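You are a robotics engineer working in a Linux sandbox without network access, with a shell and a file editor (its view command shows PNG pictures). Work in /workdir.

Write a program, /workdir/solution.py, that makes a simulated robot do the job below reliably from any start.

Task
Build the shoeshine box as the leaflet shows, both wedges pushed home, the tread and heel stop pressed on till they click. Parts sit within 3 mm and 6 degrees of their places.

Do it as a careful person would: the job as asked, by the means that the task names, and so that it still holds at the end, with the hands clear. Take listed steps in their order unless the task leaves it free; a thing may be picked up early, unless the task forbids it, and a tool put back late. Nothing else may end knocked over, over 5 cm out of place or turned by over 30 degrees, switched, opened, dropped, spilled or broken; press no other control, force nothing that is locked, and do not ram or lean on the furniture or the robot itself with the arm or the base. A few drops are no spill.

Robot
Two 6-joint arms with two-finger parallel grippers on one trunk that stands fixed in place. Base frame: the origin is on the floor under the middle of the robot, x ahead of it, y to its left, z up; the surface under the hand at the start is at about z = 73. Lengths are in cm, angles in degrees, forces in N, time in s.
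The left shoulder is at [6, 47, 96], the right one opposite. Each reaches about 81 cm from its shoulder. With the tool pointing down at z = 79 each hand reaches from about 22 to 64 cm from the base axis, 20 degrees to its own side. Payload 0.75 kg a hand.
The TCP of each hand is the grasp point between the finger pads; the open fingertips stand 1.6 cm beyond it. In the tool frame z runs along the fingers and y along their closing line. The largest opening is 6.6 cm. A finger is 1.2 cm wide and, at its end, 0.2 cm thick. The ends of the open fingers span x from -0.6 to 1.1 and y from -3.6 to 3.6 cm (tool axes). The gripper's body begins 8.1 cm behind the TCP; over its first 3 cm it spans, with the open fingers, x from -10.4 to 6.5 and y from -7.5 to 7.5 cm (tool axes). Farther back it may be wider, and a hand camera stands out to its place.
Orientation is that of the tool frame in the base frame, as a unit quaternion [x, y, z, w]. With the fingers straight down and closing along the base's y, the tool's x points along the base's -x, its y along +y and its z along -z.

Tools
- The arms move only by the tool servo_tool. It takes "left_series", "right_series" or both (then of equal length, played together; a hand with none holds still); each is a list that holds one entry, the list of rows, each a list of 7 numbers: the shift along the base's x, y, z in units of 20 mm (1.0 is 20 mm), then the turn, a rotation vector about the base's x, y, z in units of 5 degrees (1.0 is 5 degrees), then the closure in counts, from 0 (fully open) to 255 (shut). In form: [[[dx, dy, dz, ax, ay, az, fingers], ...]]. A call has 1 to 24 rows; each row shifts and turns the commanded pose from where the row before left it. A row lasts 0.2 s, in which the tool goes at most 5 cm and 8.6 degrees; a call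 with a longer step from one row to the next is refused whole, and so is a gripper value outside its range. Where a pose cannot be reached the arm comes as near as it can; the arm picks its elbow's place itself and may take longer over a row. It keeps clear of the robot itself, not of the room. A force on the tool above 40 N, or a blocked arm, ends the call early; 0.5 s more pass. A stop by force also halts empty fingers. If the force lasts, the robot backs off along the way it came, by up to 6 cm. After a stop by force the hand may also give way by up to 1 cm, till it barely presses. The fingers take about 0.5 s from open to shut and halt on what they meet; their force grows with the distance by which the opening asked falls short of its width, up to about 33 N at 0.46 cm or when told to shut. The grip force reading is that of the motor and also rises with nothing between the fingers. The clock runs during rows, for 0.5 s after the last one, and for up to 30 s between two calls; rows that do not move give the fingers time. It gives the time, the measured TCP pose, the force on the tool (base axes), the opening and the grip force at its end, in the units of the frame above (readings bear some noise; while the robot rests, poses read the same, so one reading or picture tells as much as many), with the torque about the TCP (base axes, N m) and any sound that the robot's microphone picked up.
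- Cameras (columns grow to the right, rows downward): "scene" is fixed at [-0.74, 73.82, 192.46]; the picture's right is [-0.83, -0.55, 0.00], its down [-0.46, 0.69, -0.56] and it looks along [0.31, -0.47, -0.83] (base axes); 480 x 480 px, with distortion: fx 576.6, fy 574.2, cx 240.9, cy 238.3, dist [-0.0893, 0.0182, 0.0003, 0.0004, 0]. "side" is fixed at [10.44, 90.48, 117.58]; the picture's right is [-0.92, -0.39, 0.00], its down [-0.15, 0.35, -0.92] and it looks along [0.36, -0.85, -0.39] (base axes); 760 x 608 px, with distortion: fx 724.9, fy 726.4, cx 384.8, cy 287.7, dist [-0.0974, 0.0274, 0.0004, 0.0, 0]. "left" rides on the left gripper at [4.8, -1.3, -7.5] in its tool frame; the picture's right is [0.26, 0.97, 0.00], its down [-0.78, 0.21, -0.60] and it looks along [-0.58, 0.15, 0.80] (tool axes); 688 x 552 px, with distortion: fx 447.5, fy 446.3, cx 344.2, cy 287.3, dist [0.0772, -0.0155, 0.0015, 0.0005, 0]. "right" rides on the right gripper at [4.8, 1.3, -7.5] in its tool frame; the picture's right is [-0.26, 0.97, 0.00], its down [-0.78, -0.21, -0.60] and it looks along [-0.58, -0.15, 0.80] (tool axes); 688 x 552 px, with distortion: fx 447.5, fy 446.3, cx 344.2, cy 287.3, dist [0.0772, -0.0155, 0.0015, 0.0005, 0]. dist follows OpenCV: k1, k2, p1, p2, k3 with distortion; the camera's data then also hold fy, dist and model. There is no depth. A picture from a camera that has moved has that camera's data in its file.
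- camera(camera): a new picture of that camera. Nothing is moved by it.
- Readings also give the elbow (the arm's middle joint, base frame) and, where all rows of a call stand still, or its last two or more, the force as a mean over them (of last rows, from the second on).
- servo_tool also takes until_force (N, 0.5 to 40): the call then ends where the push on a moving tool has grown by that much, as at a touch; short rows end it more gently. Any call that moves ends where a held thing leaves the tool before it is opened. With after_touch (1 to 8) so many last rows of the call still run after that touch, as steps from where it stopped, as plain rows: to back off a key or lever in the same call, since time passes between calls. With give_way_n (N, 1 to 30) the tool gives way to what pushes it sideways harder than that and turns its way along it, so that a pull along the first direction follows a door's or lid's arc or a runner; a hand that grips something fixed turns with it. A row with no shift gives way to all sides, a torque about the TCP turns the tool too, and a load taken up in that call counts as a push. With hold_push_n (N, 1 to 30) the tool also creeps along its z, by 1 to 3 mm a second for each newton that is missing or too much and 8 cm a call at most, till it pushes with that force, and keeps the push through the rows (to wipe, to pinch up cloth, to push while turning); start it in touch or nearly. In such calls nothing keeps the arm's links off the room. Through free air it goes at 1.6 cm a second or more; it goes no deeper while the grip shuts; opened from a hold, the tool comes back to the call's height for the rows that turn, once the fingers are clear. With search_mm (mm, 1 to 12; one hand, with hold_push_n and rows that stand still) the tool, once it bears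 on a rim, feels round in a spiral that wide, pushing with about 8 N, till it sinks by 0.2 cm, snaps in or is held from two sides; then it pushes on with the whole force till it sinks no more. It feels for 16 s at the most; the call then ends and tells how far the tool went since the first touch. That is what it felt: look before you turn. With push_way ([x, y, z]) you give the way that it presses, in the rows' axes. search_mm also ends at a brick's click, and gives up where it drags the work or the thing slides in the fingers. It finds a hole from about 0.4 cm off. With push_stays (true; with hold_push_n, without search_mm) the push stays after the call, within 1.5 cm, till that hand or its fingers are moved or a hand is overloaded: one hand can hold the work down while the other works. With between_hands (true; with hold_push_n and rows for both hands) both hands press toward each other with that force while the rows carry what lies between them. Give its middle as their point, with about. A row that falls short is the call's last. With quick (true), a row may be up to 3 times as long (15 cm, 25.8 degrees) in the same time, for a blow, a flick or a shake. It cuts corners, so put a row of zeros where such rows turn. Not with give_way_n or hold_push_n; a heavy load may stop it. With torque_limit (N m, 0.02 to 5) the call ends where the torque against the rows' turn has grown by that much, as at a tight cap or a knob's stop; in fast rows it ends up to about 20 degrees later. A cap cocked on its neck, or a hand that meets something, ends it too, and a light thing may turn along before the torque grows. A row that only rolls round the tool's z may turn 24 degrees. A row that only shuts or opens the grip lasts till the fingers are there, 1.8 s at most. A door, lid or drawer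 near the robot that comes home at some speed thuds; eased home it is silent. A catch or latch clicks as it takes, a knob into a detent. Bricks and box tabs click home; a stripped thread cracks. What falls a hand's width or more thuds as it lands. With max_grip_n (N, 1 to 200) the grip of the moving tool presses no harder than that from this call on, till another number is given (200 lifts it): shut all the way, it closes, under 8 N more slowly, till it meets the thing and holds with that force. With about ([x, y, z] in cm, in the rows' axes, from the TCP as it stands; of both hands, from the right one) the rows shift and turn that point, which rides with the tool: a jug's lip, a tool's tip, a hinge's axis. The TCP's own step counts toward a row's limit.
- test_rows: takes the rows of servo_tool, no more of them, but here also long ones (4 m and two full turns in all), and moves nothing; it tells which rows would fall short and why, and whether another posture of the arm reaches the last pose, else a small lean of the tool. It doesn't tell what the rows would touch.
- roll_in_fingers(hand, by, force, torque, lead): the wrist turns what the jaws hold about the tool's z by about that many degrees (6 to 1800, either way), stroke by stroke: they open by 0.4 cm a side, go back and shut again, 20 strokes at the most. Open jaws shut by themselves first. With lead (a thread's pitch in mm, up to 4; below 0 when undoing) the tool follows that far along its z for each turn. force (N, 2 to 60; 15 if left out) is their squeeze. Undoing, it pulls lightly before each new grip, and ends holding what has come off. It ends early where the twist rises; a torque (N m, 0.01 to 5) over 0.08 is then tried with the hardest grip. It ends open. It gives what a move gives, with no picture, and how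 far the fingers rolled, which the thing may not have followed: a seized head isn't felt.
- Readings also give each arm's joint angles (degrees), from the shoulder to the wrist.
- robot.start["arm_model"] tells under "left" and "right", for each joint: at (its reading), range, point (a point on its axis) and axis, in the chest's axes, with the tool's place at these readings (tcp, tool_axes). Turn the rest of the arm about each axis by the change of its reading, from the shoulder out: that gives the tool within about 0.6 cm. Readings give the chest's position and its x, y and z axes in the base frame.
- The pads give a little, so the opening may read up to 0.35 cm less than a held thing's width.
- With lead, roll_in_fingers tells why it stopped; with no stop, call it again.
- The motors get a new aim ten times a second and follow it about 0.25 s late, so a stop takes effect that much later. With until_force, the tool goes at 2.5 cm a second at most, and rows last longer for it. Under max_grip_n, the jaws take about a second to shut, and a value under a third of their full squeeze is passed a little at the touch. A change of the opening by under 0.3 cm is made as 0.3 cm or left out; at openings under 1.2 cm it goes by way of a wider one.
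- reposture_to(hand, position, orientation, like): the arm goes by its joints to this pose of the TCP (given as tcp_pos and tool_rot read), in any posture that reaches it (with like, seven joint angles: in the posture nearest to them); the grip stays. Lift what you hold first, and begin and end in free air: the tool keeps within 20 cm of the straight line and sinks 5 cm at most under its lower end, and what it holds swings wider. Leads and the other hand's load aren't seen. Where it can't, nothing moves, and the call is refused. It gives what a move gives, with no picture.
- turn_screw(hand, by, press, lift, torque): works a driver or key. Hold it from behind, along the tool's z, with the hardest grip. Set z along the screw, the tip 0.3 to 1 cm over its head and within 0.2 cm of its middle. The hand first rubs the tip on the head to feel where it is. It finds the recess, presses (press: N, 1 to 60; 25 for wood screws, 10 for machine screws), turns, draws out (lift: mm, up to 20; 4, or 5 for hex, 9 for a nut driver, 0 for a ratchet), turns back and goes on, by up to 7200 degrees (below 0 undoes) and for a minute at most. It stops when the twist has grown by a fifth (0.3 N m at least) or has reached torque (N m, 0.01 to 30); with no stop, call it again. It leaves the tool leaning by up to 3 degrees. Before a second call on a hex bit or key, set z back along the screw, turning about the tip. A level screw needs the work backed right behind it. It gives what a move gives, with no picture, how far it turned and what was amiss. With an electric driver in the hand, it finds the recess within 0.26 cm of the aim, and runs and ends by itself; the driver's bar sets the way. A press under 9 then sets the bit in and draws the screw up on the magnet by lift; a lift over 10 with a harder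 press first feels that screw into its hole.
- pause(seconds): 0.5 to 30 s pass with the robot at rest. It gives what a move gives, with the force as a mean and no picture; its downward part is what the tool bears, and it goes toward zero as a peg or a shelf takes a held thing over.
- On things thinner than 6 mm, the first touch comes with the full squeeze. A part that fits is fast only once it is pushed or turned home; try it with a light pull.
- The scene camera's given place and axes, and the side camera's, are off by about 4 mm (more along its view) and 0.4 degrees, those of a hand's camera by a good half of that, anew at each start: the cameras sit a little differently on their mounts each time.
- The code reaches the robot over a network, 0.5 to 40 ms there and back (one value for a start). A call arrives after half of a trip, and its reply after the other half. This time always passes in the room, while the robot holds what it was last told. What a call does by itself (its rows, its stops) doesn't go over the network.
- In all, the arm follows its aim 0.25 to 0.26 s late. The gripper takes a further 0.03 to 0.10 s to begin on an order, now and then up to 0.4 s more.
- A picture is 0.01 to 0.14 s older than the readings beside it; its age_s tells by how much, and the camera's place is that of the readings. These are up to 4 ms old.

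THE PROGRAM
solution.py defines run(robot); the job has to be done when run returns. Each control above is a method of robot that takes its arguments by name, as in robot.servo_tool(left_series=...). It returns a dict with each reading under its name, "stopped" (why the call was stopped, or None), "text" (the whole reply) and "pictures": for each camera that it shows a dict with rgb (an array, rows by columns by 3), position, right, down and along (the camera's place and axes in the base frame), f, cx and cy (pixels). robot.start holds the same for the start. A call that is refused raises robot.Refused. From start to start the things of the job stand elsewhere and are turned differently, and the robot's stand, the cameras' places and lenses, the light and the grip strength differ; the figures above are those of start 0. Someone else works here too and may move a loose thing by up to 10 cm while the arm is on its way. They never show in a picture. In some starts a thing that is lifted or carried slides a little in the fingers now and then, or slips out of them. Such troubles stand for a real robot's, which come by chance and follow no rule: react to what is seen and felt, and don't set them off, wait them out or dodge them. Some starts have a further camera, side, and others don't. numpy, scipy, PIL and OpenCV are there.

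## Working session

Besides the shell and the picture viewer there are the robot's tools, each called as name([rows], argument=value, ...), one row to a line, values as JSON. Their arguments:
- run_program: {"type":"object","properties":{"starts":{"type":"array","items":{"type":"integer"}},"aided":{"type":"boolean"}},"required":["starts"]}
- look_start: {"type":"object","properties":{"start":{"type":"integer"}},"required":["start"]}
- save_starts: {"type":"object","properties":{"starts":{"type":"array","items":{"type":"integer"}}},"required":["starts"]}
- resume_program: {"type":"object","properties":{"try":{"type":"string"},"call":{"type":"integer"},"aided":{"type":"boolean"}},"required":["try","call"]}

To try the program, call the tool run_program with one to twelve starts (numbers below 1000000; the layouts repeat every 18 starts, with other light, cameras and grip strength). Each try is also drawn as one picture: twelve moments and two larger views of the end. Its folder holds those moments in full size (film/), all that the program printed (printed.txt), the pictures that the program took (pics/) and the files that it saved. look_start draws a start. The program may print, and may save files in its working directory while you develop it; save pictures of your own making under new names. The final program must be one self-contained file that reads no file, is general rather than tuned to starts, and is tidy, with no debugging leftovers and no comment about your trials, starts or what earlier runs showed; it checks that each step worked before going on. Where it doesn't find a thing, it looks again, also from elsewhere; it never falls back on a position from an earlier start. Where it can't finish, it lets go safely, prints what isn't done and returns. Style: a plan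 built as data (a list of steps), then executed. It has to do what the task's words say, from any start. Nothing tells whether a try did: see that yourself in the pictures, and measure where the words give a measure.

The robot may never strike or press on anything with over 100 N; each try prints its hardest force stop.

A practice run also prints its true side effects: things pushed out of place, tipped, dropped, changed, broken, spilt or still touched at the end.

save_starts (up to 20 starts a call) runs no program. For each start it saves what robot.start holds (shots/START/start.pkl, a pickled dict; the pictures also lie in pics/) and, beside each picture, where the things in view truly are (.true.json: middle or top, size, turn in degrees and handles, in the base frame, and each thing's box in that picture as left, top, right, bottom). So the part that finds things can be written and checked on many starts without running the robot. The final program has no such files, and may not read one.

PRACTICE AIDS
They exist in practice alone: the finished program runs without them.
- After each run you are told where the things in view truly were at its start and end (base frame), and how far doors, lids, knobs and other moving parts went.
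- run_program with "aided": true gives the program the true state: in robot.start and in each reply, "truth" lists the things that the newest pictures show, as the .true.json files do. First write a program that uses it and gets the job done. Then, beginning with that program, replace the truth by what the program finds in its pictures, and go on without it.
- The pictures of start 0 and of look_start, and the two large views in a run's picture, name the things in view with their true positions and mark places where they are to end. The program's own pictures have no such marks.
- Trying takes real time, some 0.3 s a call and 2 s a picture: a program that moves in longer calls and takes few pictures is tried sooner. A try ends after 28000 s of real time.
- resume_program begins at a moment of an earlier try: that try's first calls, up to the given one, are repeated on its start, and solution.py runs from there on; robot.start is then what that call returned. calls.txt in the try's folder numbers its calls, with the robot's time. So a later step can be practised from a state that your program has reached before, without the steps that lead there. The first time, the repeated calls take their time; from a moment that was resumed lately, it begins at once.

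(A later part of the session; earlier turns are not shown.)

View /tmp/a.png

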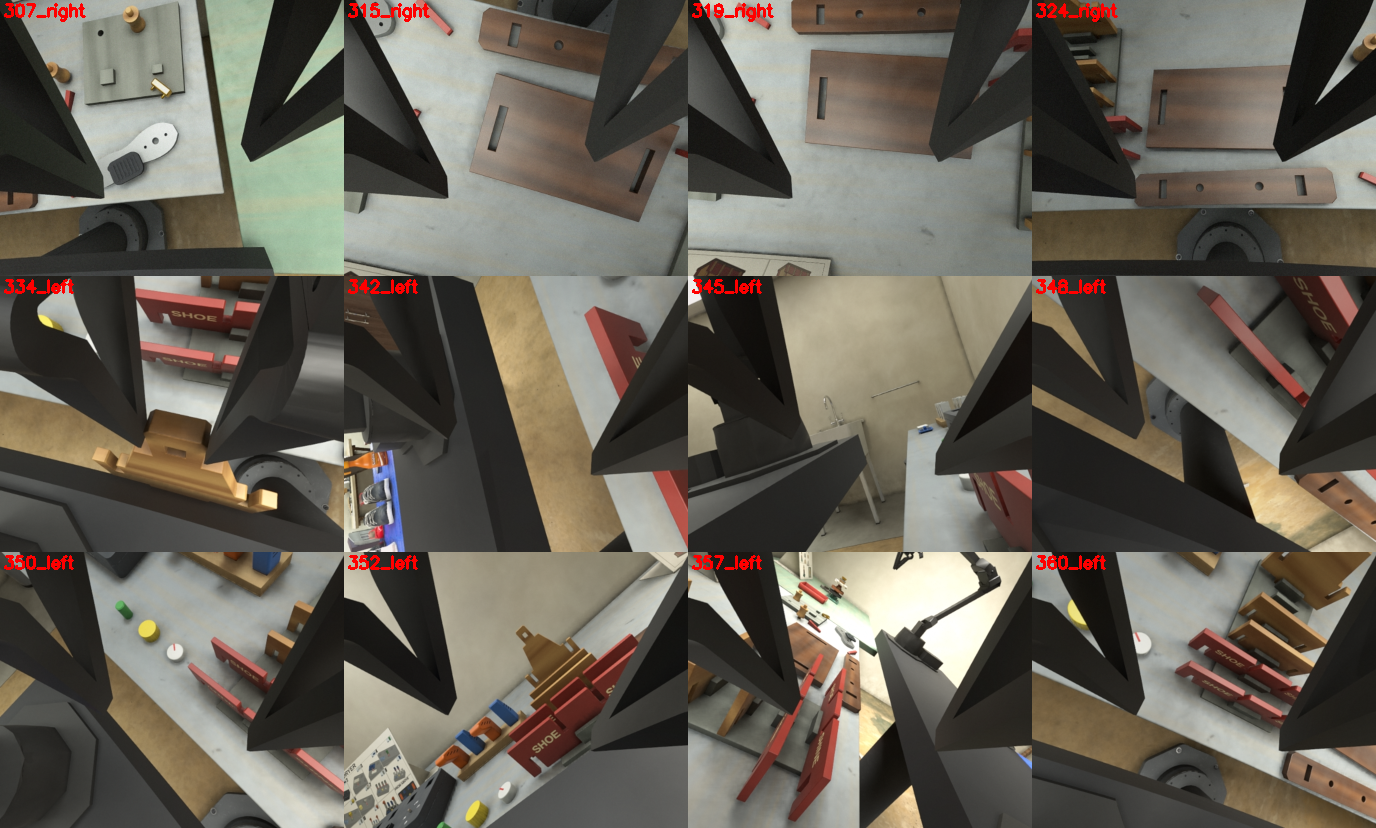

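```bash
cd /workdir && sed -n 106,234p src/55_making_room.py; sed -n 262,297p src/40_planning.py; sed -n 55,105p src/40_planning.py; python dev/pick.py 036_start152 2 1.0 334 285 275 284
```

```text
def gap_between(things, others):
    skin = np.vstack([thing.skin for thing in things])
    return min((other.distance(skin).min() for other in others), default=np.inf)


def free_places(shop, part):
    """Poses in which a part can be let go safely and out of the way, the poses that it settles into, and costs.

    The table of put-downs gives the roll that it settles into, its tilts from that about x and y, and a cost.
    """
    kind, random, count = part.kind, np.random.default_rng(0), 12000
    others = shop.scene.but(part) + [ghost for ghost in shop.reserved if ghost.kind is not kind]
    ways = PUT_DOWN.get(kind, [(0, 0, 0, 0)])
    rests = np.array([[kind.resting(turn(Y, y) @ turn(X, roll + x)), kind.resting(turn(X, roll))]
                      for roll, x, y, _ in ways])
    picks, some_yaws = random.integers(len(ways), size=count), 90 * random.integers(0, 4, count)
    spots = at(*random.uniform((23, -50), (62, 45), (count, 2)).T, 0,
               np.where(np.arange(count) % 2, random.uniform(0, 360, count), some_yaws))
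    poses, settled, dislike = spots @ rests[picks, 0], spots @ rests[picks, 1], np.array(ways)[picks, 3]
    points = carry(settled, np.vstack([kind.skin[::len(kind.skin) // 20 + 1], kind.hull[::len(kind.hull) // 24 + 1]]))
    plan, surroundings = table_plan(others), shop.scene.surroundings
    gap = plan(points).min(1)
    kept = np.flatnonzero((gap > 1.3) & (table_plan([], surroundings.top)(points).min(1) > 0.3))[:500]
    points = carry(settled[kept], np.vstack([kind.skin, (kind.skin + kind.middle) / 2]))
    gap[kept] = plan(points).min(1)
    kept = kept[(gap[kept] > 1.3) & (surroundings.distance(points).min(1) > 1)]
    stands = [Thing(kind, tray.pose @ at(-4.5, -4, 2.4, yaw)) for tray in shop.scene.of(TRAY) if kind is TREAD
              for yaw in (0, 20, 70, 90, 110, 160)]
    own = np.reshape([thing.pose for thing in stands + shop.reserved if thing.kind is kind and gap_between(
        [thing], [other for other in others if other.kind is not TRAY]) > 0.7], (-1, 4, 4))
    return (np.vstack([poses[kept], own]), np.vstack([settled[kept], own]),
            np.r_[dislike[kept] + 1.2 * np.maximum(4 - gap[kept], 0), np.zeros(len(own))])


def rough_costs(shop, kind, places, leg):
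    """For each place, about what it costs to move a part between there and the pose of a leg."""
    totals = [np.full(len(places), np.inf)]
    for arm in shop.arms:
        costs = transfer_costs(shop, arm, kind, *leg)[0] + [grasp.cost for grasp in GRASPS[kind]]
        kept = [g for g in np.argsort(costs)[:70] if np.isfinite(costs[g])]
        for twin in kind.twins[::len(kind.twins) // 8 + 1] if kept and len(places) else ():
            held = hold_costs(shop.scene, arm, [GRASPS[kind][g] for g in kept], places @ twin, [])
            totals.append((held + costs[kept]).min(1))
    return np.min(totals, 0)


def detour_costs(shop, kind, places, settled, costs, leg):
    """For each place, the cost of bringing a part from there to the pose of a leg, with up to two more stops."""
    def table(arm, poses):
        return np.array([transfer_costs(shop, arm, kind, pose, [3 * Z], leg[2] + [Thing(kind, pose)])[0]
                         for pose in poses])

    own = np.array([grasp.cost for grasp in GRASPS[kind]])
    taking = np.array([table(arm, settled) + own for arm in shop.arms])
    giving, tilted = taking - own, (places != settled).any((1, 2))
    if tilted.any():
        giving[:, tilted] = [table(arm, places[tilted]) for arm in shop.arms]
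    onward = last = np.array([transfer_costs(shop, arm, kind, *leg)[0] for arm in shop.arms])
    for _ in range(2):
        rests = (taking + onward[:, None]).min((0, 2))
        onward = np.minimum(last, (giving + (EXTRA_MOVE + costs + rests)[:, None]).min(1))
    return (taking + onward[:, None]).min((0, 2))


def best_stop(shop, part, pose, shifts, then, waiting):
    """The best place to put a part down, such that it can be brought from there to a pose with things then around.

    It is kept away from the waiting parts. Returns the whole cost, the transfer there, and the poses in which
    the part is let go and settles.
    """
    kind, (places, settled, costs) = part.kind, free_places(shop, part)
    if waiting and len(places):
        costs = costs + 2 * np.maximum(6 - table_plan(waiting)(carry(settled, kind.hull)).min(1), 0)
    firsts = costs + rough_costs(shop, kind, places, (part.pose, [LIFT * Z], shop.scene.things))

    def search(seconds, exact):
        best, rough = (np.inf, None, None, None), firsts + seconds
        for tries in range(min(len(places), 100)):
            k = rough.argmin()
            if not rough[k] < best[0] - 1 or (tries > 24 and best[1]):
                break
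            first = best_transfer(shop, part, places[k], [3 * Z])
            if first.arm:
                whole = costs[k] + first.cost + exact(Thing(kind, settled[k]), seconds[k])
                best = min(best, (whole, first, places[k], settled[k]), key=cheapness)
            unlike = np.abs(places - places[k])[:, :3].max((1, 2))
            rough += 3 * (unlike < 1.2) + (unlike < 5) * (not first.arm)
            rough[k] = np.inf
        return best

    leg = (pose, shifts, then)
    straight = search(rough_costs(shop, kind, settled, leg), lambda there, _: best_transfer(shop, there, *leg).cost)
    if straight[0] < HARD or np.isinf(firsts).all():
        return straight
    rarity = np.unique(places[:, 2, :3].round(2), axis=0, return_inverse=True, return_counts=True)
    some = np.argsort(np.random.default_rng(0).random(len(places)) * rarity[2][rarity[1].ravel()] * (1 + costs))[:130]
    detours = np.full(len(places), HOPELESS - 30.0)
    detours[some] = np.minimum(detour_costs(shop, kind, places[some], settled[some], costs[some], leg), detours[some])
    roundabout = search(detours, lambda there, cost: cost + min(taking_cost(shop, there, then), 30))
    return min(straight, roundabout, key=cheapness)


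def put_away(shop, arm):
    """Sets down what an arm holds, on the best free place that it reaches with the grasp that it has.

    At worst the part is let go as it hangs in the upright hand, just over the table.
    """
    part, scene = arm.held, shop.scene
    places, _, cramped = free_places(shop, part)
    spots = at(*places[:, :2, 3].T, yaw=shop.chance.uniform(0, 360, len(places)))
    hanging = part.kind.resting(turn(Y, 180) @ arm.grasp[:3, :3])
    ways = [(places @ twin, 0) for twin in part.kind.twins] + [(spots @ at(z=z) @ hanging, 40 + 5 * z) for z in (0, 1)]
    poses, cramped = np.vstack([way for way, _ in ways]), np.concatenate([cramped + cost for _, cost in ways])
    held, far = [arm.hold], np.linalg.norm(poses[:, :3, 3] - part.middle, axis=1)
    costs = hold_costs(scene, arm, held, poses, [])[:, 0] + cramped + far / 10
    for some in np.array_split(np.argsort(costs), len(costs) // 100 + 1):
        whole = costs[some] + hold_costs(scene, arm, held, poses[some], [], scene.but(part))[:, 0]
        if np.isfinite(whole).any():
            return shop.set_down(arm, poses[some[whole.argmin()]])
    raise Trouble(f"there is no place to put the {part.kind.name} down")


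def empty_hands(shop, but=None):
    for arm in shop.arms:
        if arm.held and arm is not but:
            put_away(shop, arm)

        return np.vstack([stepped(arm, [arm.q, *first], 0.5), path, stepped(arm, [last[-1], *last[::-1]], 0.5)])
    return None


def backed(tool, far=4.5, rise=1.0):
    """Where the tool stands before it takes hold, and after it has let go: back along its axis, and rising."""
    return frame(place=far * unit(rise * Z - tool[..., :3, 2])) @ tool


def tightness(gap, least):
    return np.where(gap > least, 12 * np.maximum(0.35 - gap, 0), np.inf)


def hold_costs(scene, arm, choices, poses, shifts, things=None):
    """The cost of each grasp on a thing at each pose, if the hand must also pass the shifts and back away.

    Without things, only the arm's reach counts.
    """
    tools, rises = poses[:, None] @ np.array([g.pose for g in choices]), np.array([[g.rise] for g in choices])
    stops = np.stack([tools, backed(tools, 2, rises), backed(tools, rise=rises), *(shifted(tools, s) for s in shifts)])
    q = arm.solve(stops)
    lean, roll = np.degrees(np.arccos(np.clip(-tools[..., 2, 2], -1, 1))), np.abs(tools[..., 2, 1])
    cost = strain(q).max(0) + (lean / 40) ** 2 + np.where(roll < 0.65, 6 * roll, np.inf)
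    lowest = (tools[..., 2, :3] @ LOW_SPOTS[:, :3].T - LOW_SPOTS[:, 3]).min(-1) + tools[..., 2, 3]
    cost[(lean > 75) | (lowest < TABLE)] = np.inf
    cost += scene.dislike(stops)
    if things is not None and np.isfinite(cost).any():
        kept = np.isfinite(cost)
        opened, shut = np.array([(grasp.opening, grasp.width) for grasp in choices])[kept.nonzero()[1]].T
        others = [thing for thing in things if np.abs(carry(poses[0], thing.kind.middle) - thing.middle).max() > 0.01]
        gap = np.min([scene.room(arm, stop[kept], opened, things if k < 3 else others) for k, stop in enumerate(q)], 0)
        gap[scene.room(arm, q[0][kept], shut, others) < 0.04] = 0
        cost[kept] += tightness(gap, 0.04) + 10 * crowding(arm, q[0][kept], opened)
    return cost




def by_faces(thickness, half_width, offsets):
    """Grasps for a flat part that has come to stand on its edge."""
    pads = [(x, -thickness / 2, half_width - 1.2, abs(x) / 2) for x in offsets]
    return laid_over(0, grasps(Y, thickness, pads, leans=LEANS[::2], gap=0.6, cost=8))


GRASPS = {
    END: grasps(X, 3.0, [(0, 0, 15.6, 0)], leans=LEANS[1:-1]) + grasps(X, 3.0, [(0, 0, 15.6, 3)], leans=(-60, 60))
    + grasps(Y, 1.2, [(0, 0, 14.4, 0), (0, 0, 11.5, 0.5)])
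    + laid_over(0.6, by_strips(1.3, 7.35, 5.4, 0.2) + grasps(X, 3.0, [(0, -15.2, 0, 0)], 0.1, cost=12)),
    SIDE: grasps(Y, 0.9, spaced((0, -1.5, 1.5, -6.5, 6.5), 5.4, 0.4))
    + grasps(Y, 0.9, spaced((0, -6.5, 6.5), 6.15, 0.4), gap=0.45, cost=2)
    + laid_over(0.45, by_strips(1.84, 13.08, 1.8, 0.35)),
    DIVIDER: grasps(Y, 0.9, spaced((0, -2, 2, -3.5, 3.5), 5.4, 0.3)) + laid_over(0.45, by_strips(1.3, 7.35, 1.8, 0.2)),
    BRIDGE: grasps(Y, 5.5, spaced((0, -1.5, 1.5, -3, 3), 0, 1), lowest=0.2) + by_faces(1.4, 2.75, (0, -4, 4)),
    WEDGE: grasps(Y, 1.0, [(-2.3, 0, 0, 0), (-0.8, 0, 0, 0)], lowest=0.2)
    + grasps(X, 5.6, [(0, 0, 0, 0)], lowest=0.15, leans=LEANS[4:-4], cost=4)
    + nipping(X, 5.6, (0, 0, 0.4), 0.1, 8) + nipping(X, 5.6, (0, 0, 0.4), -0.1, 10),
    PILLAR: nipping(Y, 3.0, (0, 0, 2.2), 0.9) + nipping(Y, 3.0, (0, 0, 2.9), 0.7, 1),
    FOOTREST: grasps(Y, 4.0, [(-1.0, 0, 0, 0)], lowest=0.18) + by_faces(1.2, 2.4, (0, -4, 4)),
    TREAD: grasps(Y, 4.4, [(0, 0, 0, 0)], lowest=0.1) + grasps(Y, 4.4, [(0, 0, 0, 0)], lowest=0.3, gap=0.4, cost=3)
    + grasps(X, 6.2, [(0, 0, 0, 0)], lowest=0.1, cost=5) + nipping(X, 6.2, (0, 0, 0.35), 0.5, 12)
    + laid_over(0.8, grasps(Y, 4.4, [(0, 0, 0, 0)], 0.1, cost=3), 180),
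    HEEL: nipping(X, 4.0, (0, 0, 0.8), 0.3) + nipping(X, 4.0, (0, 0, 0.85), 0.0, 2)
    + nipping(Y, 1.4, (0, 0, 0.7), 0.45, 1)
    + laid_over(0.7, grasps(Y, 1.4, [(0, -0.7, 0, 0)], 0.3, LEANS[6:-6], cost=5)),
}
STRIP_GRASPS = [grasp for tilt in (0, -12, 12) for grasp in grasps(
    turn(Y, tilt) @ X, 1.84, [(x, y, 0, abs(y) / 4) for x in (-13.08, 13.08) for y in (0, -2, 2)],
    0.55, LEANS[2:-2:2], 0.35, abs(tilt) / 4)]


# ---------------------------------------------------------------- room to move

PARK = np.array([-5, -25, 110, 0, 90, 0.0])
EASY_LOW, EASY_HIGH = np.array([-100, -50, 58, -90, 35, -150]), np.array([100, 45, 130, 90, 105, 150])
HARD_LOW, HARD_HIGH = np.array([-120, -75, 30, -150, 14, -168]), np.array([120, 64, 152, 150, 119, 168])
FAR, SHUNNED = 4.0, 25
LOW_SPOTS = np.array([(-0.35, 0, TIP, 0.04), (0.8, 0, TIP, 0.04), (5.5, 0, -8.0, 1.85), (-9.6, 0, -11.2, 3.25)])
POKES = np.array([turn(Z, a) @ turn(Y, 180 - lean) @ turn(Z, roll) for lean in (0, 15, 30, 45)
                  for a in range(0, 360, 20 if lean else 360) for roll in range(0, 360, 20)])
cheapness = itemgetter(0)


def strain(q):
    """How near joint angles come to the arm's limits: 0 when easy, endless when beyond them."""
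    over = np.maximum((EASY_LOW - q) / (EASY_LOW - HARD_LOW), (q - EASY_HIGH) / (HARD_HIGH - EASY_HIGH)).clip(0)
    return np.where((over <= 1).all(-1), 4 * (over ** 2).sum(-1), np.inf)
```

View /tmp/a.png

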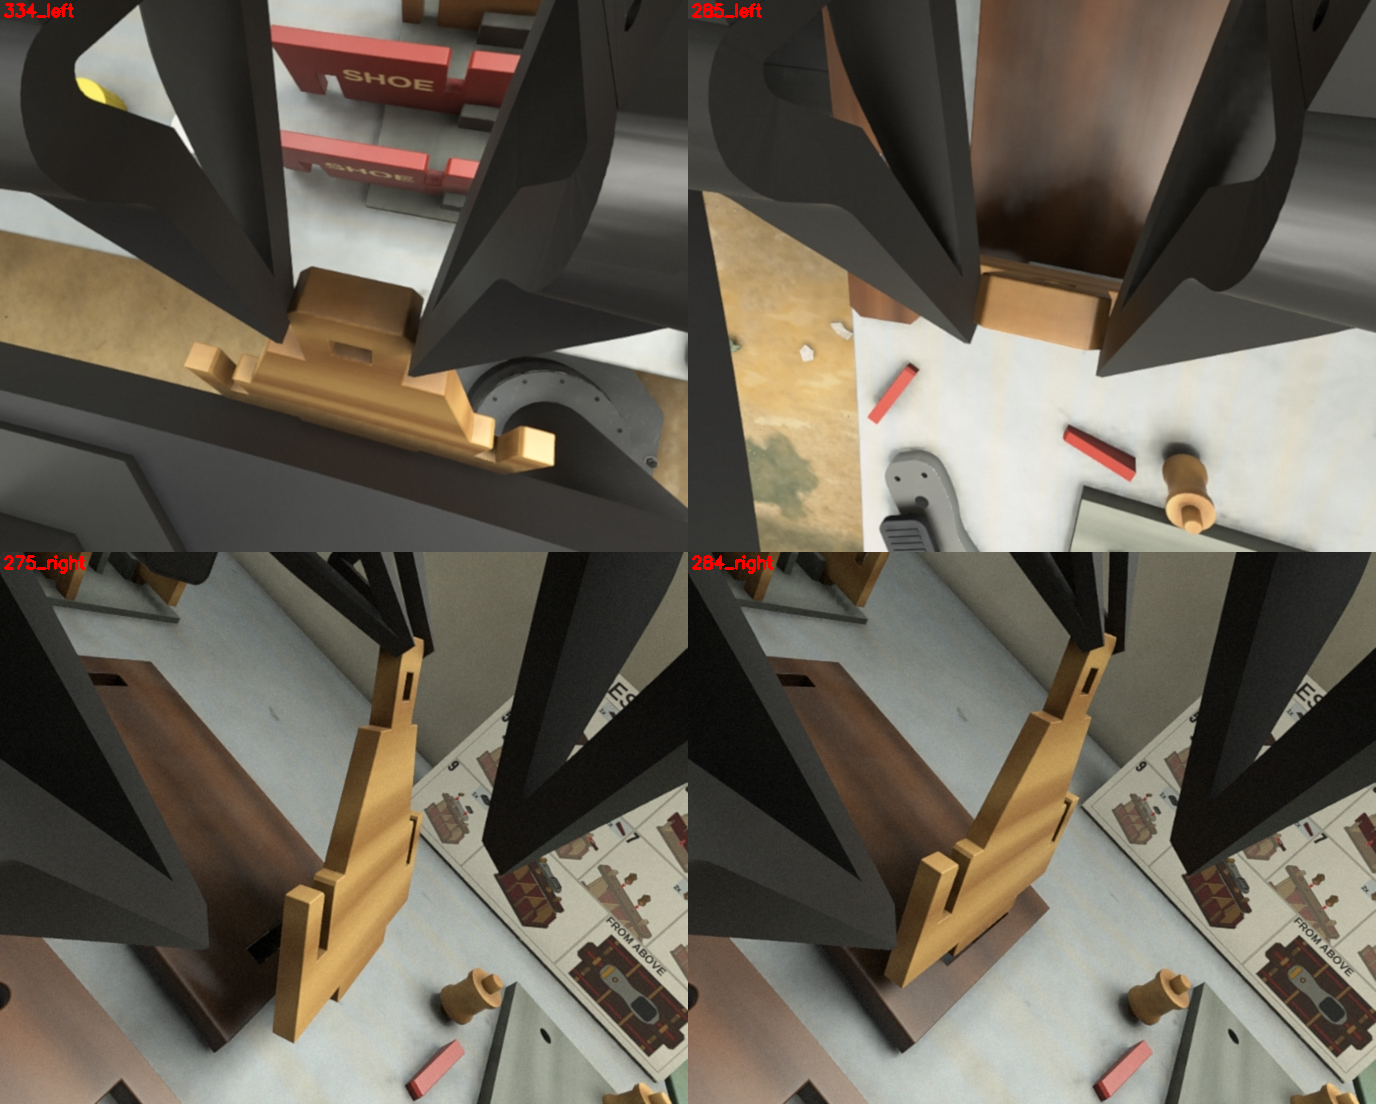

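```bash
cd /workdir && sed -n 1,13p src/55_making_room.py; grep -n "class Surroundings" -A62 src/25_finding.py; cat > /tmp/t6.py <<'E'
exec(open('/workdir/dev/clean.py').read())
import pickle
np.set_printoptions(precision=2,suppress=True,linewidth=200)
run='036_start152'
shop=surveyed(run)
for t in shop.scene.things: print(t.kind.name,t.middle,heading(t.pose))
print('edge',shop.scene.surroundings.edge)
pickle.dump(shop,open('/tmp/s152.pkl','wb'))
E
cat dev/lab.py | head -40; timeout 400 python /tmp/t6.py
```

```text
# ---------------------------------------------------------------- moving loose parts about

AWKWARD, EASY_ENOUGH, HARD, HOPELESS, EXTRA_MOVE = 8, 16, 32, 90, 10
PUT_DOWN = {
    END: [(0, 0, 0, 4), (90, 0, 0, 8)], SIDE: [(0, 0, 0, 0), (90, 0, 0, 8)], DIVIDER: [(0, 0, 0, 0), (90, 0, 0, 8)],
    **dict.fromkeys((BRIDGE, FOOTREST), [(0, 0, 0, 0)] * 4 + [(0, 55, 0, 6), (0, -55, 0, 6)]),
    WEDGE: [(0, 0, 0, 0)] * 4 + [(roll, tilt, 0, 3) for roll in (0, 90, -90) for tilt in (-20, 20)],
    PILLAR: [(0, 0, 0, 0), (90, 0, 0, 5)],
    TREAD: [(0, 0, 0, 3)] * 2 + [(0, 0, -72, 6), (0, 0, 72, 6)],
    HEEL: [(90, 0, 0, 0), (90, 22, 0, 2), (180, 0, 0, 0)],
}
364:class Surroundings:
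365-    """Which part of the table top is there for the work, and the room taken by whatever else stands about."""
366-
367-    CORNER, SIZE = np.array([0, -90, TABLE]), (110, 180, 50)
368-
369-    def __init__(self, views, pairs, things, table):
370-        kit, self.edge = np.vstack([thing.skin for thing in things]), table.edge
371-        rim = cv2.convexHull(cells_of(np.vstack([kit, kit * Y + self.edge * X])))
372-        self.top = cv2.fillConvexPoly(np.zeros(MAP_SIZE[1::-1], np.uint8), rim, 1)
373-        inside = table_plan([], self.top)
374-        self.top = cv2.dilate(self.top, np.ones((9, 9)))
375-        edge, end = cells_of(np.array([table.edge, table.end]))
376-        self.top[:end + 1] = self.top[:, :edge] = 0
377-
378-        points, miss, sine = meetings(np.array([view.pose for view in views]), pairs)
379-        points = points[(np.abs(miss) < 0.003) & (sine > 0.12) & (points[:, 2] > TABLE + 1) & (points[:, 0] > 22)]
380-        points = points[cKDTree(points).query_ball_point(points, 0.5, return_length=True) > 2]
381-        points = points[(np.min([thing.distance(points) for thing in things], 0) > 1.5) & (inside(points) < 5)]
382-        gaudy = Atlas(views, "gaudy", table, things)
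383-        spots = np.argwhere(np.dstack([gaudy.level(k) for k in range(0, 45, 3)]) > 0.6)
384-        spots = MAP_CORNER + CELL * spots[:, (1, 0, 2)] * (1, 1, 3)
385-        apart_from = table_plan([thing for thing in things if thing.kind.reach < 4 or thing.kind is TRAY])
386-        points = np.vstack([points, spots[(inside(spots) < -1.5) & (apart_from(spots) > 9) & (spots[:, 0] > 22)]])
387-        grid = np.stack(np.meshgrid(*map(np.arange, self.SIZE[:2]), indexing="ij"), -1)
388-        height = np.minimum(0.9 * (-inside(grid + self.CORNER[:2]) - 7), 12)
389-        height[:19] = -1
390-        cells = np.round(points - self.CORNER).astype(int)
391-        cells = cells[((cells >= 0) & (cells < self.SIZE)).all(1)]
392-        np.maximum.at(height, (cells[:, 0], cells[:, 1]), cells[:, 2])
393-        self.field = (distance_transform_edt(np.arange(self.SIZE[2]) > height[..., None]) - 1.5).astype(np.float32)
394-
395-    def distance(self, points):
396-        cells = np.round(points - self.CORNER).astype(int).clip(0, np.subtract(self.SIZE, 1))
397-        return self.field[cells[..., 0], cells[..., 1], cells[..., 2]]
import os; os.environ['OMP_NUM_THREADS']=os.environ['OPENBLAS_NUM_THREADS']='1'
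import glob, pickle, time, sys
_src=''.join(open(f).read() for f in sorted(glob.glob('/workdir/src/*.py')))
open('/tmp/_all.py','w').write(_src); exec(compile(_src,'/tmp/_all.py','exec'))
np.set_printoptions(precision=2,suppress=True,linewidth=170); cv2.setNumThreads(1)
def readlog(path):
    out=[]
    with open(path,'rb') as f:
        while True:
            try: out.append(pickle.load(f))
            except (EOFError,pickle.UnpicklingError): return out
def srun(s): return f"{'007' if s<9 else '008'}_start{s}"
def readq(r,h):
    q=Linkage(h).solve(frame(Rotation.from_quat(r[h+'_tool_rot']).as_matrix(),r[h+'_tcp_pos']))
    return np.array(r[h+'_joint angles'])[[0,1,3,4,5,6]] if np.isnan(q).any() else q
ZERO={h:Linkage(h) for h in SIDES}
def load(run,cal=ZERO):
    L=readlog(f'/workdir/runs/{run}/log.pkl'); V=[]; last=L[0][2]; truth={}
    for n,kw,r in L:
        if 'left_tcp_pos' in r: last=r
        for t in r.get('truth',[]): truth.setdefault((t['name'],tuple(np.round(np.array(t['centre'])/1.0))),t)
        for c,p in r['pictures'].items():
            if c in SIDES and n!='start':
                p=dict(p,rgb=cv2.imdecode(p['rgb'],1)[...,::-1].copy()); V.append(View(c,p,{h:(readq(last,h),last[h+'_opening']) for h in SIDES},cal))
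    return V,list(truth.values())
NAMES={'box floor':FLOOR,'red side board':SIDE,'divider':DIVIDER,'end board':END,'bridge board':BRIDGE,'red wedge':WEDGE,'pillar':PILLAR,'footrest':FOOTREST,'brass heel stop':HEEL,'rubber tread':TREAD,'board stand':RACK,'fittings board':TRAY}
def true_things(truth):
    out=[]
    for t in truth:
        k=NAMES.get(t['name'])
        if k is None: continue
        R=turn(Z,t['yaw'])@(turn(X,t['tilt']) if k is HEEL else np.eye(3)); p=np.array(t['centre'])-R@k.middle
        if k in(RACK,TRAY): p=np.r_[t['centre'][:2],73]
        th=Thing(k,frame(R,p)); th.truth=t; out.append(th)
    return out
def overlay(v,things,scale=1,others=None,gamma=1):
    im=cv2.resize((255*(v.rgb[...,::-1]/255)**gamma).astype(np.uint8),None,fx=scale,fy=scale,interpolation=cv2.INTER_CUBIC)
    for t in things:
        P=outline(v,t,others or things,2000)[0]
        for u in v.project(P)[0]: cv2.circle(im,tuple(int(round(a)) for a in (u+.5)*scale-.5),0 if scale<2 else 1,(0,255,0) if t.kind.colour!='grey' else (255,0,255),-1)
   0    found side board [0.82] [33.63 27.29 77.26] [0. 0. 1.]
   0    found floor [0.82] [58.4   6.74 73.91] [-0. -0.  1.]
   0    found bridge [0.91] [35.03 -9.12 73.73] [-0.  0.  1.]
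   0    found fittings board [0.82] [ 51.9  -42.37  74.25] [-0.  0.  1.]
   0    found footrest [0.7] [ 32.77 -40.83  73.65] [-0. -0.  1.]
   0    found tread [0.88] [ 30.47 -39.91  74.82] [-0. -0.  1.]
   0    found pillar [0.68] [ 50.8  -27.53  75.83] [-0.  0.  1.]
   0    found pillar [0.62] [ 57.25 -44.78  76.02] [0. 0. 1.]
   0    found wedge [0.89] [ 44.76 -27.77  73.82] [ 0. -0.  1.]
   0    found wedge [0.85] [ 50.5  -21.32  73.82] [ 0. -0.  1.]
   0    found heel stop [0.73] [ 43.66 -47.73  75.04] [ 0.  1. -0.]
side board [33.63 27.32 77.3 ] -90.12582995694802
side board [39.05 27.31 77.29] -90.15810612533227
divider [44.46 27.32 77.29] -90.12131539259948
divider [49.88 27.3  77.29] -90.20302651018156
end board [55.31 27.27 83.25] -90.16362485987564
end board [60.72 27.26 83.25] -90.12690320776584
rack [47.14 27.25 74.6 ] -90.11611552051443
floor [58.46  6.73 73.85] -11.016870579967424
bridge [35.04 -9.11 73.7 ] 98.29623655064226
fittings board [ 51.85 -42.42  74.21] -93.69991273245456
footrest [ 32.74 -40.86  73.6 ] -67.50290020960487
tread [ 30.47 -39.91  74.82] 109.28588715343412
pillar [ 50.8  -27.53  75.83] -58.485092967800334
pillar [ 57.25 -44.78  76.02] 29.952514049345815
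wedge [ 44.75 -27.77  73.82] 161.83276138640156
wedge [ 50.5  -21.32  73.83] -124.77255556048941
heel stop [ 43.66 -47.73  75.04] 42.46774303314594
edge 24.5
```

```bash
cd /workdir && grep -n "^def scan" -A42 src/2*.py; sed -n 8,36p src/40_planning.py; cat > /tmp/t7.py <<'E'
exec(open('/workdir/dev/clean.py').read())
run='036_start152'
shop=pickle.load(open('/tmp/s152.pkl','rb')); cal=shop.rig.calibration
fl=shop.scene.of(FLOOR)[0]; fl.pose=at(42.6,-2.4,TABLE,-93); shop.scene.of(BRIDGE)[0].pose=at(28,-2.9,TABLE,91)
part=min(shop.scene.of(END),key=lambda t:t.middle[0]); arm=shop.rig.arms['left']
v=view_of(run,334,cal); arm.q=v.readings['left'][0] if hasattr(v,'readings') else None
print(vars(v).keys())
tool=v.arms['left'].tool
arm.q=arm.solve(tool); arm.opening=2.9
print(tool, PAD)
pad=carry(tool,PAD); yaw=np.degrees(np.arctan2(tool[1,1],tool[0,1]))
ims=[]
for trial in range(1):
    part.pose=at(*pad[:2],pad[2]-15.6,yaw); arm.held=part; arm.grasp=inverse(tool)@part.pose
    v=View('left',pic(run,334)[1],{'left':(arm.q,2.9),'right':(PARK,6.6)},cal)
    print('believed',part.pose[:3,3])
    ims.append(overlay(v,[part],1,shop.scene.things))
    held=shop.in_hand(arm,0.1,2); shop.measure([v],[held]); print(held.support,held.seen)
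    ims.append(overlay(v,[part],1,shop.scene.things))
    t=time.time(); print(shop.has_slid(arm,[v],held.support),time.time()-t, part.pose[:3,2],part.pose[:3,3])
    ims.append(overlay(v,[part],1,shop.scene.things))
    for ang in (-40,-35,-30,-25,-20,-10,0,10):
        part.pose=frame(place=pad)@frame(turn(tool[:3,1],ang))@frame(place=-pad)@at(*pad[:2],pad[2]-15.6,yaw); arm.grasp=inverse(tool)@part.pose
        held=shop.in_hand(arm,0.1,2); shop.measure([v],[held]); print(ang,held.support,held.seen,part.pose[:3,3])
        if ang==-30: ims.append(overlay(v,[part],1,shop.scene.things))
cv2.imwrite('/tmp/a.png',np.vstack([np.hstack([i[::-1,::-1] for i in ims[:2]]),np.hstack([i[::-1,::-1] for i in ims[2:4]])]))
E
timeout 300 python /tmp/t7.py
```

```text
src/20_vision.py:346:def scan(views, group, things, count=3):
src/20_vision.py-347-    """The few best motions, of many within the group's spread, for bringing its outline onto edges."""
src/20_vision.py-348-    random, shown = np.random.default_rng(0), []
src/20_vision.py-349-    pivot = np.mean([thing.middle for thing in group.things], 0) if group.pivot is None else group.pivot
src/20_vision.py-350-    for view in views:
src/20_vision.py-351-        lines = zip(*(outline(view, thing, things, 70 // len(group.things)) for thing in group.things))
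src/20_vision.py-352-        points, ways, weight = (np.concatenate(column) for column in lines)
src/20_vision.py-353-        if len(points) > 3:
src/20_vision.py-354-            edges = grain(cv2.GaussianBlur(view.rgb.astype(np.float32), (0, 0), 1)) * view.open_pixels[..., None]
src/20_vision.py-355-            shown.append((view, points, ways, weight, edges, view.matrix[0, 0] / np.linalg.norm(view.eye - pivot)))
src/20_vision.py-356-    if not shown:
src/20_vision.py-357-        return []
src/20_vision.py-358-
src/20_vision.py-359-    def scores(tries, blur):
src/20_vision.py-360-        moves, total = motions(tries @ group.spread.T, pivot), 0
src/20_vision.py-361-        for view, points, ways, weight, edges, scale in shown:
src/20_vision.py-362-            pixels, inside = view.project(carry(moves, points))
src/20_vision.py-363-            dx, dy = np.moveaxis(unit(view.project(carry(moves, points + 0.05 * ways))[0] - pixels), -1, 0)
src/20_vision.py-364-            seen = sample(cv2.GaussianBlur(edges, (0, 0), blur * scale), pixels)
src/20_vision.py-365-            total = total + ((seen[..., 0] * (dx * dx - dy * dy) + seen[..., 1] * 2 * dx * dy) * inside) @ weight
src/20_vision.py-366-        return total
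src/20_vision.py-367-
src/20_vision.py-368-    sizes = np.linalg.norm(group.spread, axis=0) * np.repeat([1, np.radians(group.things[0].kind.reach)], 3)
src/20_vision.py-369-    tries = random.uniform(-1, 1, (2500, 6))
src/20_vision.py-370-    ranked, best = tries[np.argsort(-scores(tries, 0.28))], []
src/20_vision.py-371-    while len(ranked) and len(best) < 10:
src/20_vision.py-372-        best.append(ranked[0])
src/20_vision.py-373-        ranked = ranked[np.abs((ranked - ranked[0]) * sizes).max(1) > 0.7]
src/20_vision.py-374-    for blur in (0.22, 0.15, 0.1, 0.08):
src/20_vision.py-375-        steps = random.normal(0, 1, (len(best), 40, 6)) * np.minimum(blur / sizes, 0.3)
src/20_vision.py-376-        tries = np.array(best)[:, None] + steps * (np.arange(40) > 0)[:, None]
src/20_vision.py-377-        found = scores(tries.reshape(-1, 6), blur).reshape(len(best), -1)
src/20_vision.py-378-        best, found = tries[np.arange(len(best)), found.argmax(1)], found.max(1)
src/20_vision.py-379-    kept = []
src/20_vision.py-380-    for k in np.argsort(-found):
src/20_vision.py-381-        if found[k] > 0.6 * found.max() and all(np.abs((best[k] - other) * sizes).max() > 0.4 for other in kept):
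src/20_vision.py-382-            kept.append(best[k])
src/20_vision.py-383-    return motions(np.reshape(kept[:count], (-1, 6)) @ group.spread.T, pivot)


@dataclass
class Grasp:
    pose: np.ndarray
    width: float
    opening: float
    cost: float
    rise: float = 1.0


def pointing(way, closing, pad, lowest=None):
    """The tool pose with its pads' middle at a point, or raised from there till its fingertips end at a height."""
    way = unit(way - (way @ closing) * closing)
    pose = frame(np.c_[np.cross(closing, way), closing, way], pad)
    pose[:3, 3] -= pose[:3, :3] @ PAD
    if lowest is not None:
        pose[2, 3] += lowest - carry(pose, TIP_CORNERS)[:, 2].min()
    return pose


def grasps(closing, width, pads, lowest=None, leans=LEANS, gap=0.8, cost=0.0):
    """Grasps across one width at each pad point (x, y, z, cost), with every lean and both ways round."""
    return [Grasp(pointing(turn(closing, lean) @ -Z, sign * closing, pad[:3], lowest), width,
                  min(width + 2 * gap, WIDEST), cost + pad[3])
            for pad in pads for lean in leans for sign in (1, -1)]


def spaced(offsets, height, cost_per_cm):Traceback (most recent call last):
  File "/tmp/t7.py", line 4, in <module>
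    fl=shop.scene.of(FLOOR)[0]; fl.pose=at(42.6,-2.4,TABLE,-93); shop.scene.of(BRIDGE)[0].pose=at(28,-2.9,TABLE,91)
       ~~~~~~~~~~~~~~~~~~~~^^^
IndexError: list index out of range
```

```bash
cd /workdir && cat >> dev/clean.py <<'E'
def reload_shop(path):
    shop=pickle.load(open(path,'rb')); kinds={k.name:k for k in (*PART_KINDS,FLOOR,RACK,TRAY)}
    for t in shop.scene.things: t.kind=kinds[t.kind.name]
    return shop
E
sed -i "s/shop=pickle.load(open('\/tmp\/s152.pkl','rb'))/shop=reload_shop('\/tmp\/s152.pkl')/" /tmp/t7.py; timeout 300 python /tmp/t7.py
```

```text
dict_keys(['side', 'readings', 'rgb', 'matrix', 'dist', 'mount', 'drift', 'arms', 'pose'])
[[-0.8   0.01 -0.61 27.54]
 [ 0.01  1.   -0.   32.48]
 [ 0.61 -0.01 -0.8  95.33]
 [ 0.    0.    0.    1.  ]] [0.22 0.   0.8 ]
believed [26.88 32.48 79.23]
   0   fit 1 | end board 1 48 0.44 [-0.46  0.    0.02 -0.01  1.39 -0.36]
0.44417979731950097 48.570880664223566
False 0.14098739624023438 [0.02 0.   1.  ] [26.43 32.48 79.25]
   0   fit 1 | end board 1 77 0.36 [-0.1   0.01 -0.08  0.04  0.29 -0.04]
-40 0.36046555286313736 77.44771052726999 [36.81 32.44 82.81]
   0   fit 1 | end board 1 79 0.26 [ 0.36 -0.06  0.34 -0.35 -1.79 -0.05]
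-35 0.2578321157453613 79.35533740680481 [36.19 32.37 82.39]
   0   fit 1 | end board 1 73 0.36 [ 0.45 -0.02  0.22  0.09 -1.69 -0.2 ]
-30 0.36494337931068405 73.16106558113961 [35.13 32.42 81.54]
   0   fit 1 | end board 1 64 0.38 [-0.15 -0.02 -0.12 -0.06  0.75 -0.  ]
-25 0.37538893568971554 64.25637067313076 [33.32 32.42 80.58]
   0   fit 1 | end board 1 49 0.22 [ 0.44 -0.02  0.18 -0.04 -1.72 -0.07]
-20 0.2236674290888932 49.5 [32.66 32.42 80.35]
   0   fit 1 | end board 1 68 0.42 [ 0.62 -0.    0.16 -0.18 -2.51  0.17]
-10 0.41574149216580364 68.56812359520801 [30.21 32.46 79.63]
   0   fit 1 | end board 1 48 0.44 [-0.46  0.    0.02 -0.01  1.39 -0.36]
0 0.44417979731950097 48.570880664223566 [26.43 32.48 79.25]
   0   fit 1 | end board 1 27 0.34 [-0.04 -0.01 -0.01 -0.12  0.28  0.02]
10 0.3365185840399543 27.0 [24.13 32.49 79.46]
```

View /tmp/a.png

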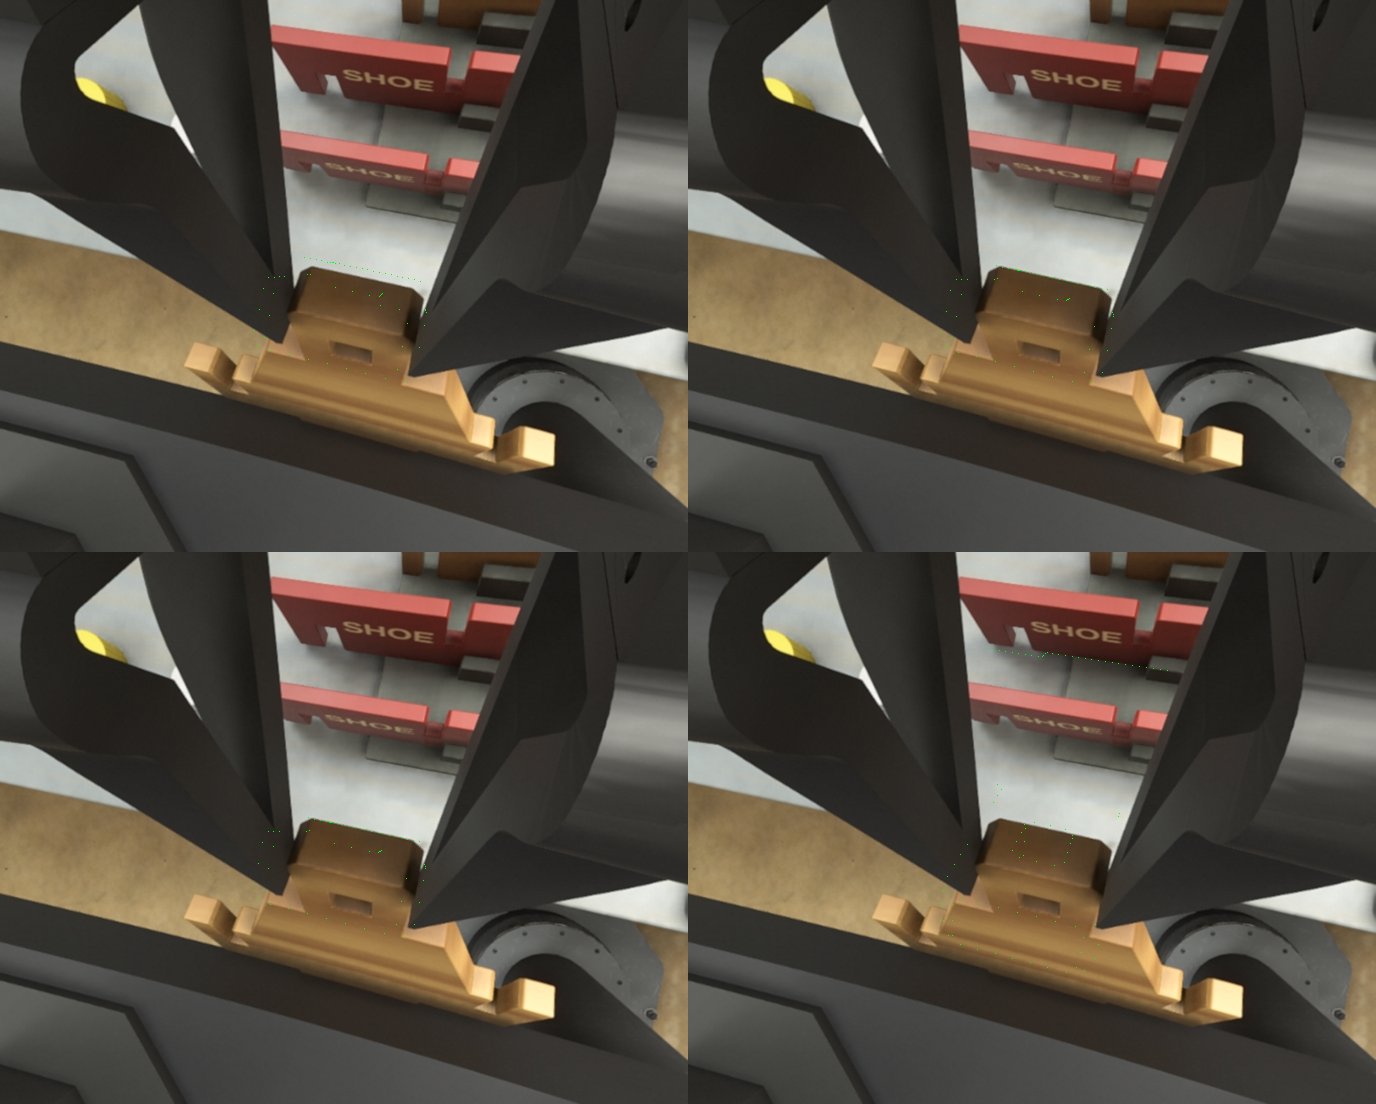

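```bash
cd /workdir && cp -r src dev/src_036 && cat > /tmp/e1.py <<'E'
exec(open('/tmp/ed.py').read())
sub('50','''    def has_moved(self, views, group, wide):
        """If the views bear out badly how a group stands, searches a wide spread for a clearly better pose."""
        things, before = group.things, [thing.pose for thing in group.things]
        best = least = (max(group.support + 0.15, 0.6 if len(views) > 1 else 0.75), frame())
        for motion in scan(views, replace(group, spread=wide), self.scene.things) if group.support < 0.65 else ():
            for thing, pose in zip(things, before):
                thing.pose = motion @ pose
            trial = replace(group)
            fit([copy.copy(view) for view in views], [trial], self.scene.things)
            best = max(best, (trial.support, things[0].pose @ inverse(before[0])), key=lambda pair: pair[0])
        for thing, pose in zip(things, before):
            thing.pose = best[1] @ pose
''','''    def has_moved(self, views, group, wide, leaps=()):
        """If the views bear out badly how a group stands, searches a wide spread for a clearly better pose.

        The search is repeated from each of the leaps, which are motions of the group.
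        """
        things, before = group.things, [thing.pose for thing in group.things]
        best = least = (max(group.support + 0.15, 0.6 if len(views) > 1 else 0.75), frame())

        def place(motion):
            for thing, pose in zip(things, before):
                thing.pose = motion @ pose

        for leap in (frame(), *leaps) if group.support < 0.65 else ():
            place(leap)
            for motion in scan(views, replace(group, spread=wide), self.scene.things):
                place(motion @ leap)
                trial = replace(group)
                fit([copy.copy(view) for view in views], [trial], self.scene.things)
                best = max(best, (trial.support, things[0].pose @ inverse(before[0])), key=lambda pair: pair[0])
        place(best[1])
''')
sub('50','''        far = min(0.4 * arm.held.kind.reach, 2)
        slid = self.has_moved(views, replace(self.in_hand(arm, 0.1, 1.2), support=support),
                              spread(arm.tool, (far, 0.04, far), (1, 20, 1)))
        arm.grasp = inverse(arm.tool) @ arm.held.pose
        return slid
''','''        far, pads = min(0.4 * arm.held.kind.reach, 2), arm.tool @ frame(place=PAD)
        swings = () if arm.held.kind in SMALL_KINDS else (-35, 35)
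        slid = self.has_moved(views, replace(self.in_hand(arm, 0.1, 1.2), support=support),
                              spread(arm.tool, (far, 0.04, far), (1, 20, 1)),
                              [pads @ frame(turn(Y, swing)) @ inverse(pads) for swing in swings])
        arm.grasp = inverse(arm.tool) @ arm.held.pose
        return slid

    def check_hold(self, arm):
        """Has a hand look at the part that it holds, and says whether that has slid."""
        self.check_grip(arm)
        views, held = [self.picture(arm)], self.in_hand(arm, 0.1, 2)
        self.measure(views, [held])
        return self.has_slid(arm, views, held.support)
''')
sub('50','''        self.check_grip(arm)
        views, held = [self.picture(arm)], self.in_hand(arm, 0.1, 2)
        self.measure(views, [held])
        if self.has_slid(arm, views, held.support) and np.isinf(
''','''        if self.check_hold(arm) and np.isinf(
''')
sub('50','''        self.find_missing(views)

    def look(''','''        self.find_missing(views)
        for arm in self.arms:
            if arm.held:
                self.check_hold(arm)

    def look(''')
sub('55','''    kept = kept[(gap[kept] > 1.3) & (surroundings.distance(points).min(1) > 1)]
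''','''    brink = (points[..., 2].max(1) - TABLE) / 2 - (points[..., 0].min(1) - surroundings.edge)
    dislike[kept] += 2 * np.maximum(brink, 0)
    kept = kept[(gap[kept] > 1.3) & (surroundings.distance(points).min(1) > 1)]
''')
sub('55','''    The table of put-downs gives the roll that it settles into, its tilts from that about x and y, and a cost.
''','''    The table of put-downs gives the roll that it settles into, its tilts from that about x and y, and a cost.
    Places from which the part could topple over the table's edge cost more.
''')
sub('55','''np.array(ways)[picks, 3]''','''np.array(ways, float)[picks, 3]''')
E
python /tmp/e1.py && sed -i 's/for ang in (-40,-35,-30,-25,-20,-10,0,10)/for ang in (30,)/; s/if ang==-30/if ang==30/' /tmp/t7.py && timeout 300 python /tmp/t7.py; cat dev/hooks.py; cat dev/b.sh; cat dev/drop.py | head -40; cat dev/main.py
```

```text
dict_keys(['side', 'readings', 'rgb', 'matrix', 'dist', 'mount', 'drift', 'arms', 'pose'])
[[-0.8   0.01 -0.61 27.54]
 [ 0.01  1.   -0.   32.48]
 [ 0.61 -0.01 -0.8  95.33]
 [ 0.    0.    0.    1.  ]] [0.22 0.   0.8 ]
believed [26.88 32.48 79.23]
   0   fit 1 | end board 1 48 0.44 [-0.46  0.    0.02 -0.01  1.39 -0.36]
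0.44417979731950097 48.570880664223566
False 0.4627716541290283 [0.02 0.   1.  ] [26.43 32.48 79.25]
   0   fit 1 | end board 1 118 0.15 [ 0.05  0.2  -0.06  0.65 -0.32 -0.17]
30 0.1507982702698212 118.96786163361884 [19.14 32.76 81.26]
import types, io, os, traceback
NAMES={'box floor':FLOOR,'red side board':SIDE,'divider':DIVIDER,'end board':END,'bridge board':BRIDGE,'red wedge':WEDGE,'pillar':PILLAR,'footrest':FOOTREST,'brass heel stop':HEEL,'rubber tread':TREAD,'board stand':RACK,'fittings board':TRAY}
def true_things(truth):
    out=[]
    for t in truth:
        k=NAMES.get(t['name'])
        if k is None: continue
        R=turn(Z,t['yaw']+180*(k is WEDGE))@(turn(Z,90)@turn(X,t['tilt']) if k is HEEL else np.eye(3)); p=np.array(t['centre'])-R@k.middle
        if k in(RACK,TRAY): p=np.r_[t['centre'][:2],73]
        out.append(Thing(k,frame(R,p))); out[-1].truth=t
    return out
KINDS={k.name:k for k in list(globals().values()) if isinstance(k,Kind)}
CLASSES={k:v for k,v in list(globals().items()) if isinstance(v,type) and v.__module__==__name__}
SEATID={id(q):'S%d%s'%(i,k.name) for k,qs in SEATS.items() for i,q in enumerate(qs)}
class P(pickle.Pickler):
    def persistent_id(s,o):
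        if isinstance(o,Kind): return 'K'+o.name
        if isinstance(o,Log): return 'R'
        if isinstance(o,np.ndarray) and id(o) in SEATID: return SEATID[id(o)]
        if isinstance(o,type) and CLASSES.get(o.__name__) is o: return 'C'+o.__name__
    def reducer_override(s,o):
        if CLASSES.get(type(o).__name__) is type(o) and not isinstance(o,(Kind,Log)): return (object.__new__,(type(o),),{k:(v if k!='rgb' else np.zeros(v.shape[:2]+(0,),np.uint8)) for k,v in o.__dict__.items() if k not in('reply','open_pixels')})
        return NotImplemented
class U(pickle.Unpickler):
    def persistent_load(s,i): return SEATS[KINDS[i[2:]]][int(i[1])] if i[0]=='S' else KINDS[i[1:]] if i[0]=='K' else CLASSES[i[1:]] if i[0]=='C' else s.robot
LOG=[None]
def note(*w):
    r=LOG[0]; print('%4d'%(r.n if r else 0),*[round(float(a),2) if isinstance(a,(float,np.floating)) else a for a in w])
def checkpoint(shop,label):
    n=LOG[0].n; note('==== checkpoint',label,'clock',shop.rig.reply['clock'],'cpu %.0f'%time.process_time())
    with open(f'ck{n}.pkl','wb') as f: P(f).dump((shop,label))
def restore(path,robot=None):
    u=U(open(path,'rb')); u.robot=robot; shop,label=u.load(); [a.__dict__.setdefault('tries',0) for a in shop.arms]
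    if 'table' not in shop.__dict__:
        shop.table=t=object.__new__(Table); t.white=shop.white; t.edge=min(shop.scene.surroundings.edge,30) if shop.scene.surroundings else 14; t.end=-70
    return shop,label
def begin(robot,resume=None):
    sys.stdout=open('out.txt','w',buffering=1); LOG[0]=r=Log(robot)
    if not resume: return Workshop(r),None
    run,n=resume; shop,label=restore(f'/workdir/runs/{run}/ck{n}.pkl',r); r.n=n; shop.rig.call('pause',seconds=0.5)
    return shop,label
# usage: b.sh "python statements for /tmp/opt.py"
cd /workdir; echo -e "$1" > /tmp/opt.py; python dev/build.py dev/logw.py dev/hooks.py dev/main.py /tmp/opt.py
_START=int(os.getcwd().split('start')[-1]); _R=np.random.default_rng(_START)
_DROPS=[globals()[k] for k in DROPS.get(_START,'').split()]
_follow=Rig.follow
def _dropping(self,arm,path,dwell=0):
    if arm.held and arm.held.seat is None and arm.held.kind in _DROPS and dwell==1 and len(path)>10:
        _DROPS.remove(arm.held.kind); k=int(len(path)*_R.uniform(0.1,0.85))+1
        _follow(self,arm,path[:k]); note('DROP',arm.held.kind.name,k,len(path),arm.held.middle)
        self.grip(arm,min(arm.opening+2.5,6.6)); self.play({arm:[arm.aim]*4}); self.grip(arm,0); self.play({arm:[arm.aim]*2})
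        arm.aim,arm.adrift=arm.nominal.forward(arm.q),True
        raise Trouble('test drop')
    return _follow(self,arm,path,dwell)
Rig.follow=_dropping
_Workshop=Workshop
def run(robot):
    shop,label=begin(robot,globals().get('RESUME'))
    try:
        execute(shop); checkpoint(shop,'end')
        withdraw(shop)
        import resource; print('rss',resource.getrusage(0).ru_maxrss//1024,'NOT DONE',[s.name for s in PLAN if not s.done(shop)])
    except Exception: traceback.print_exc(file=sys.stdout)
```

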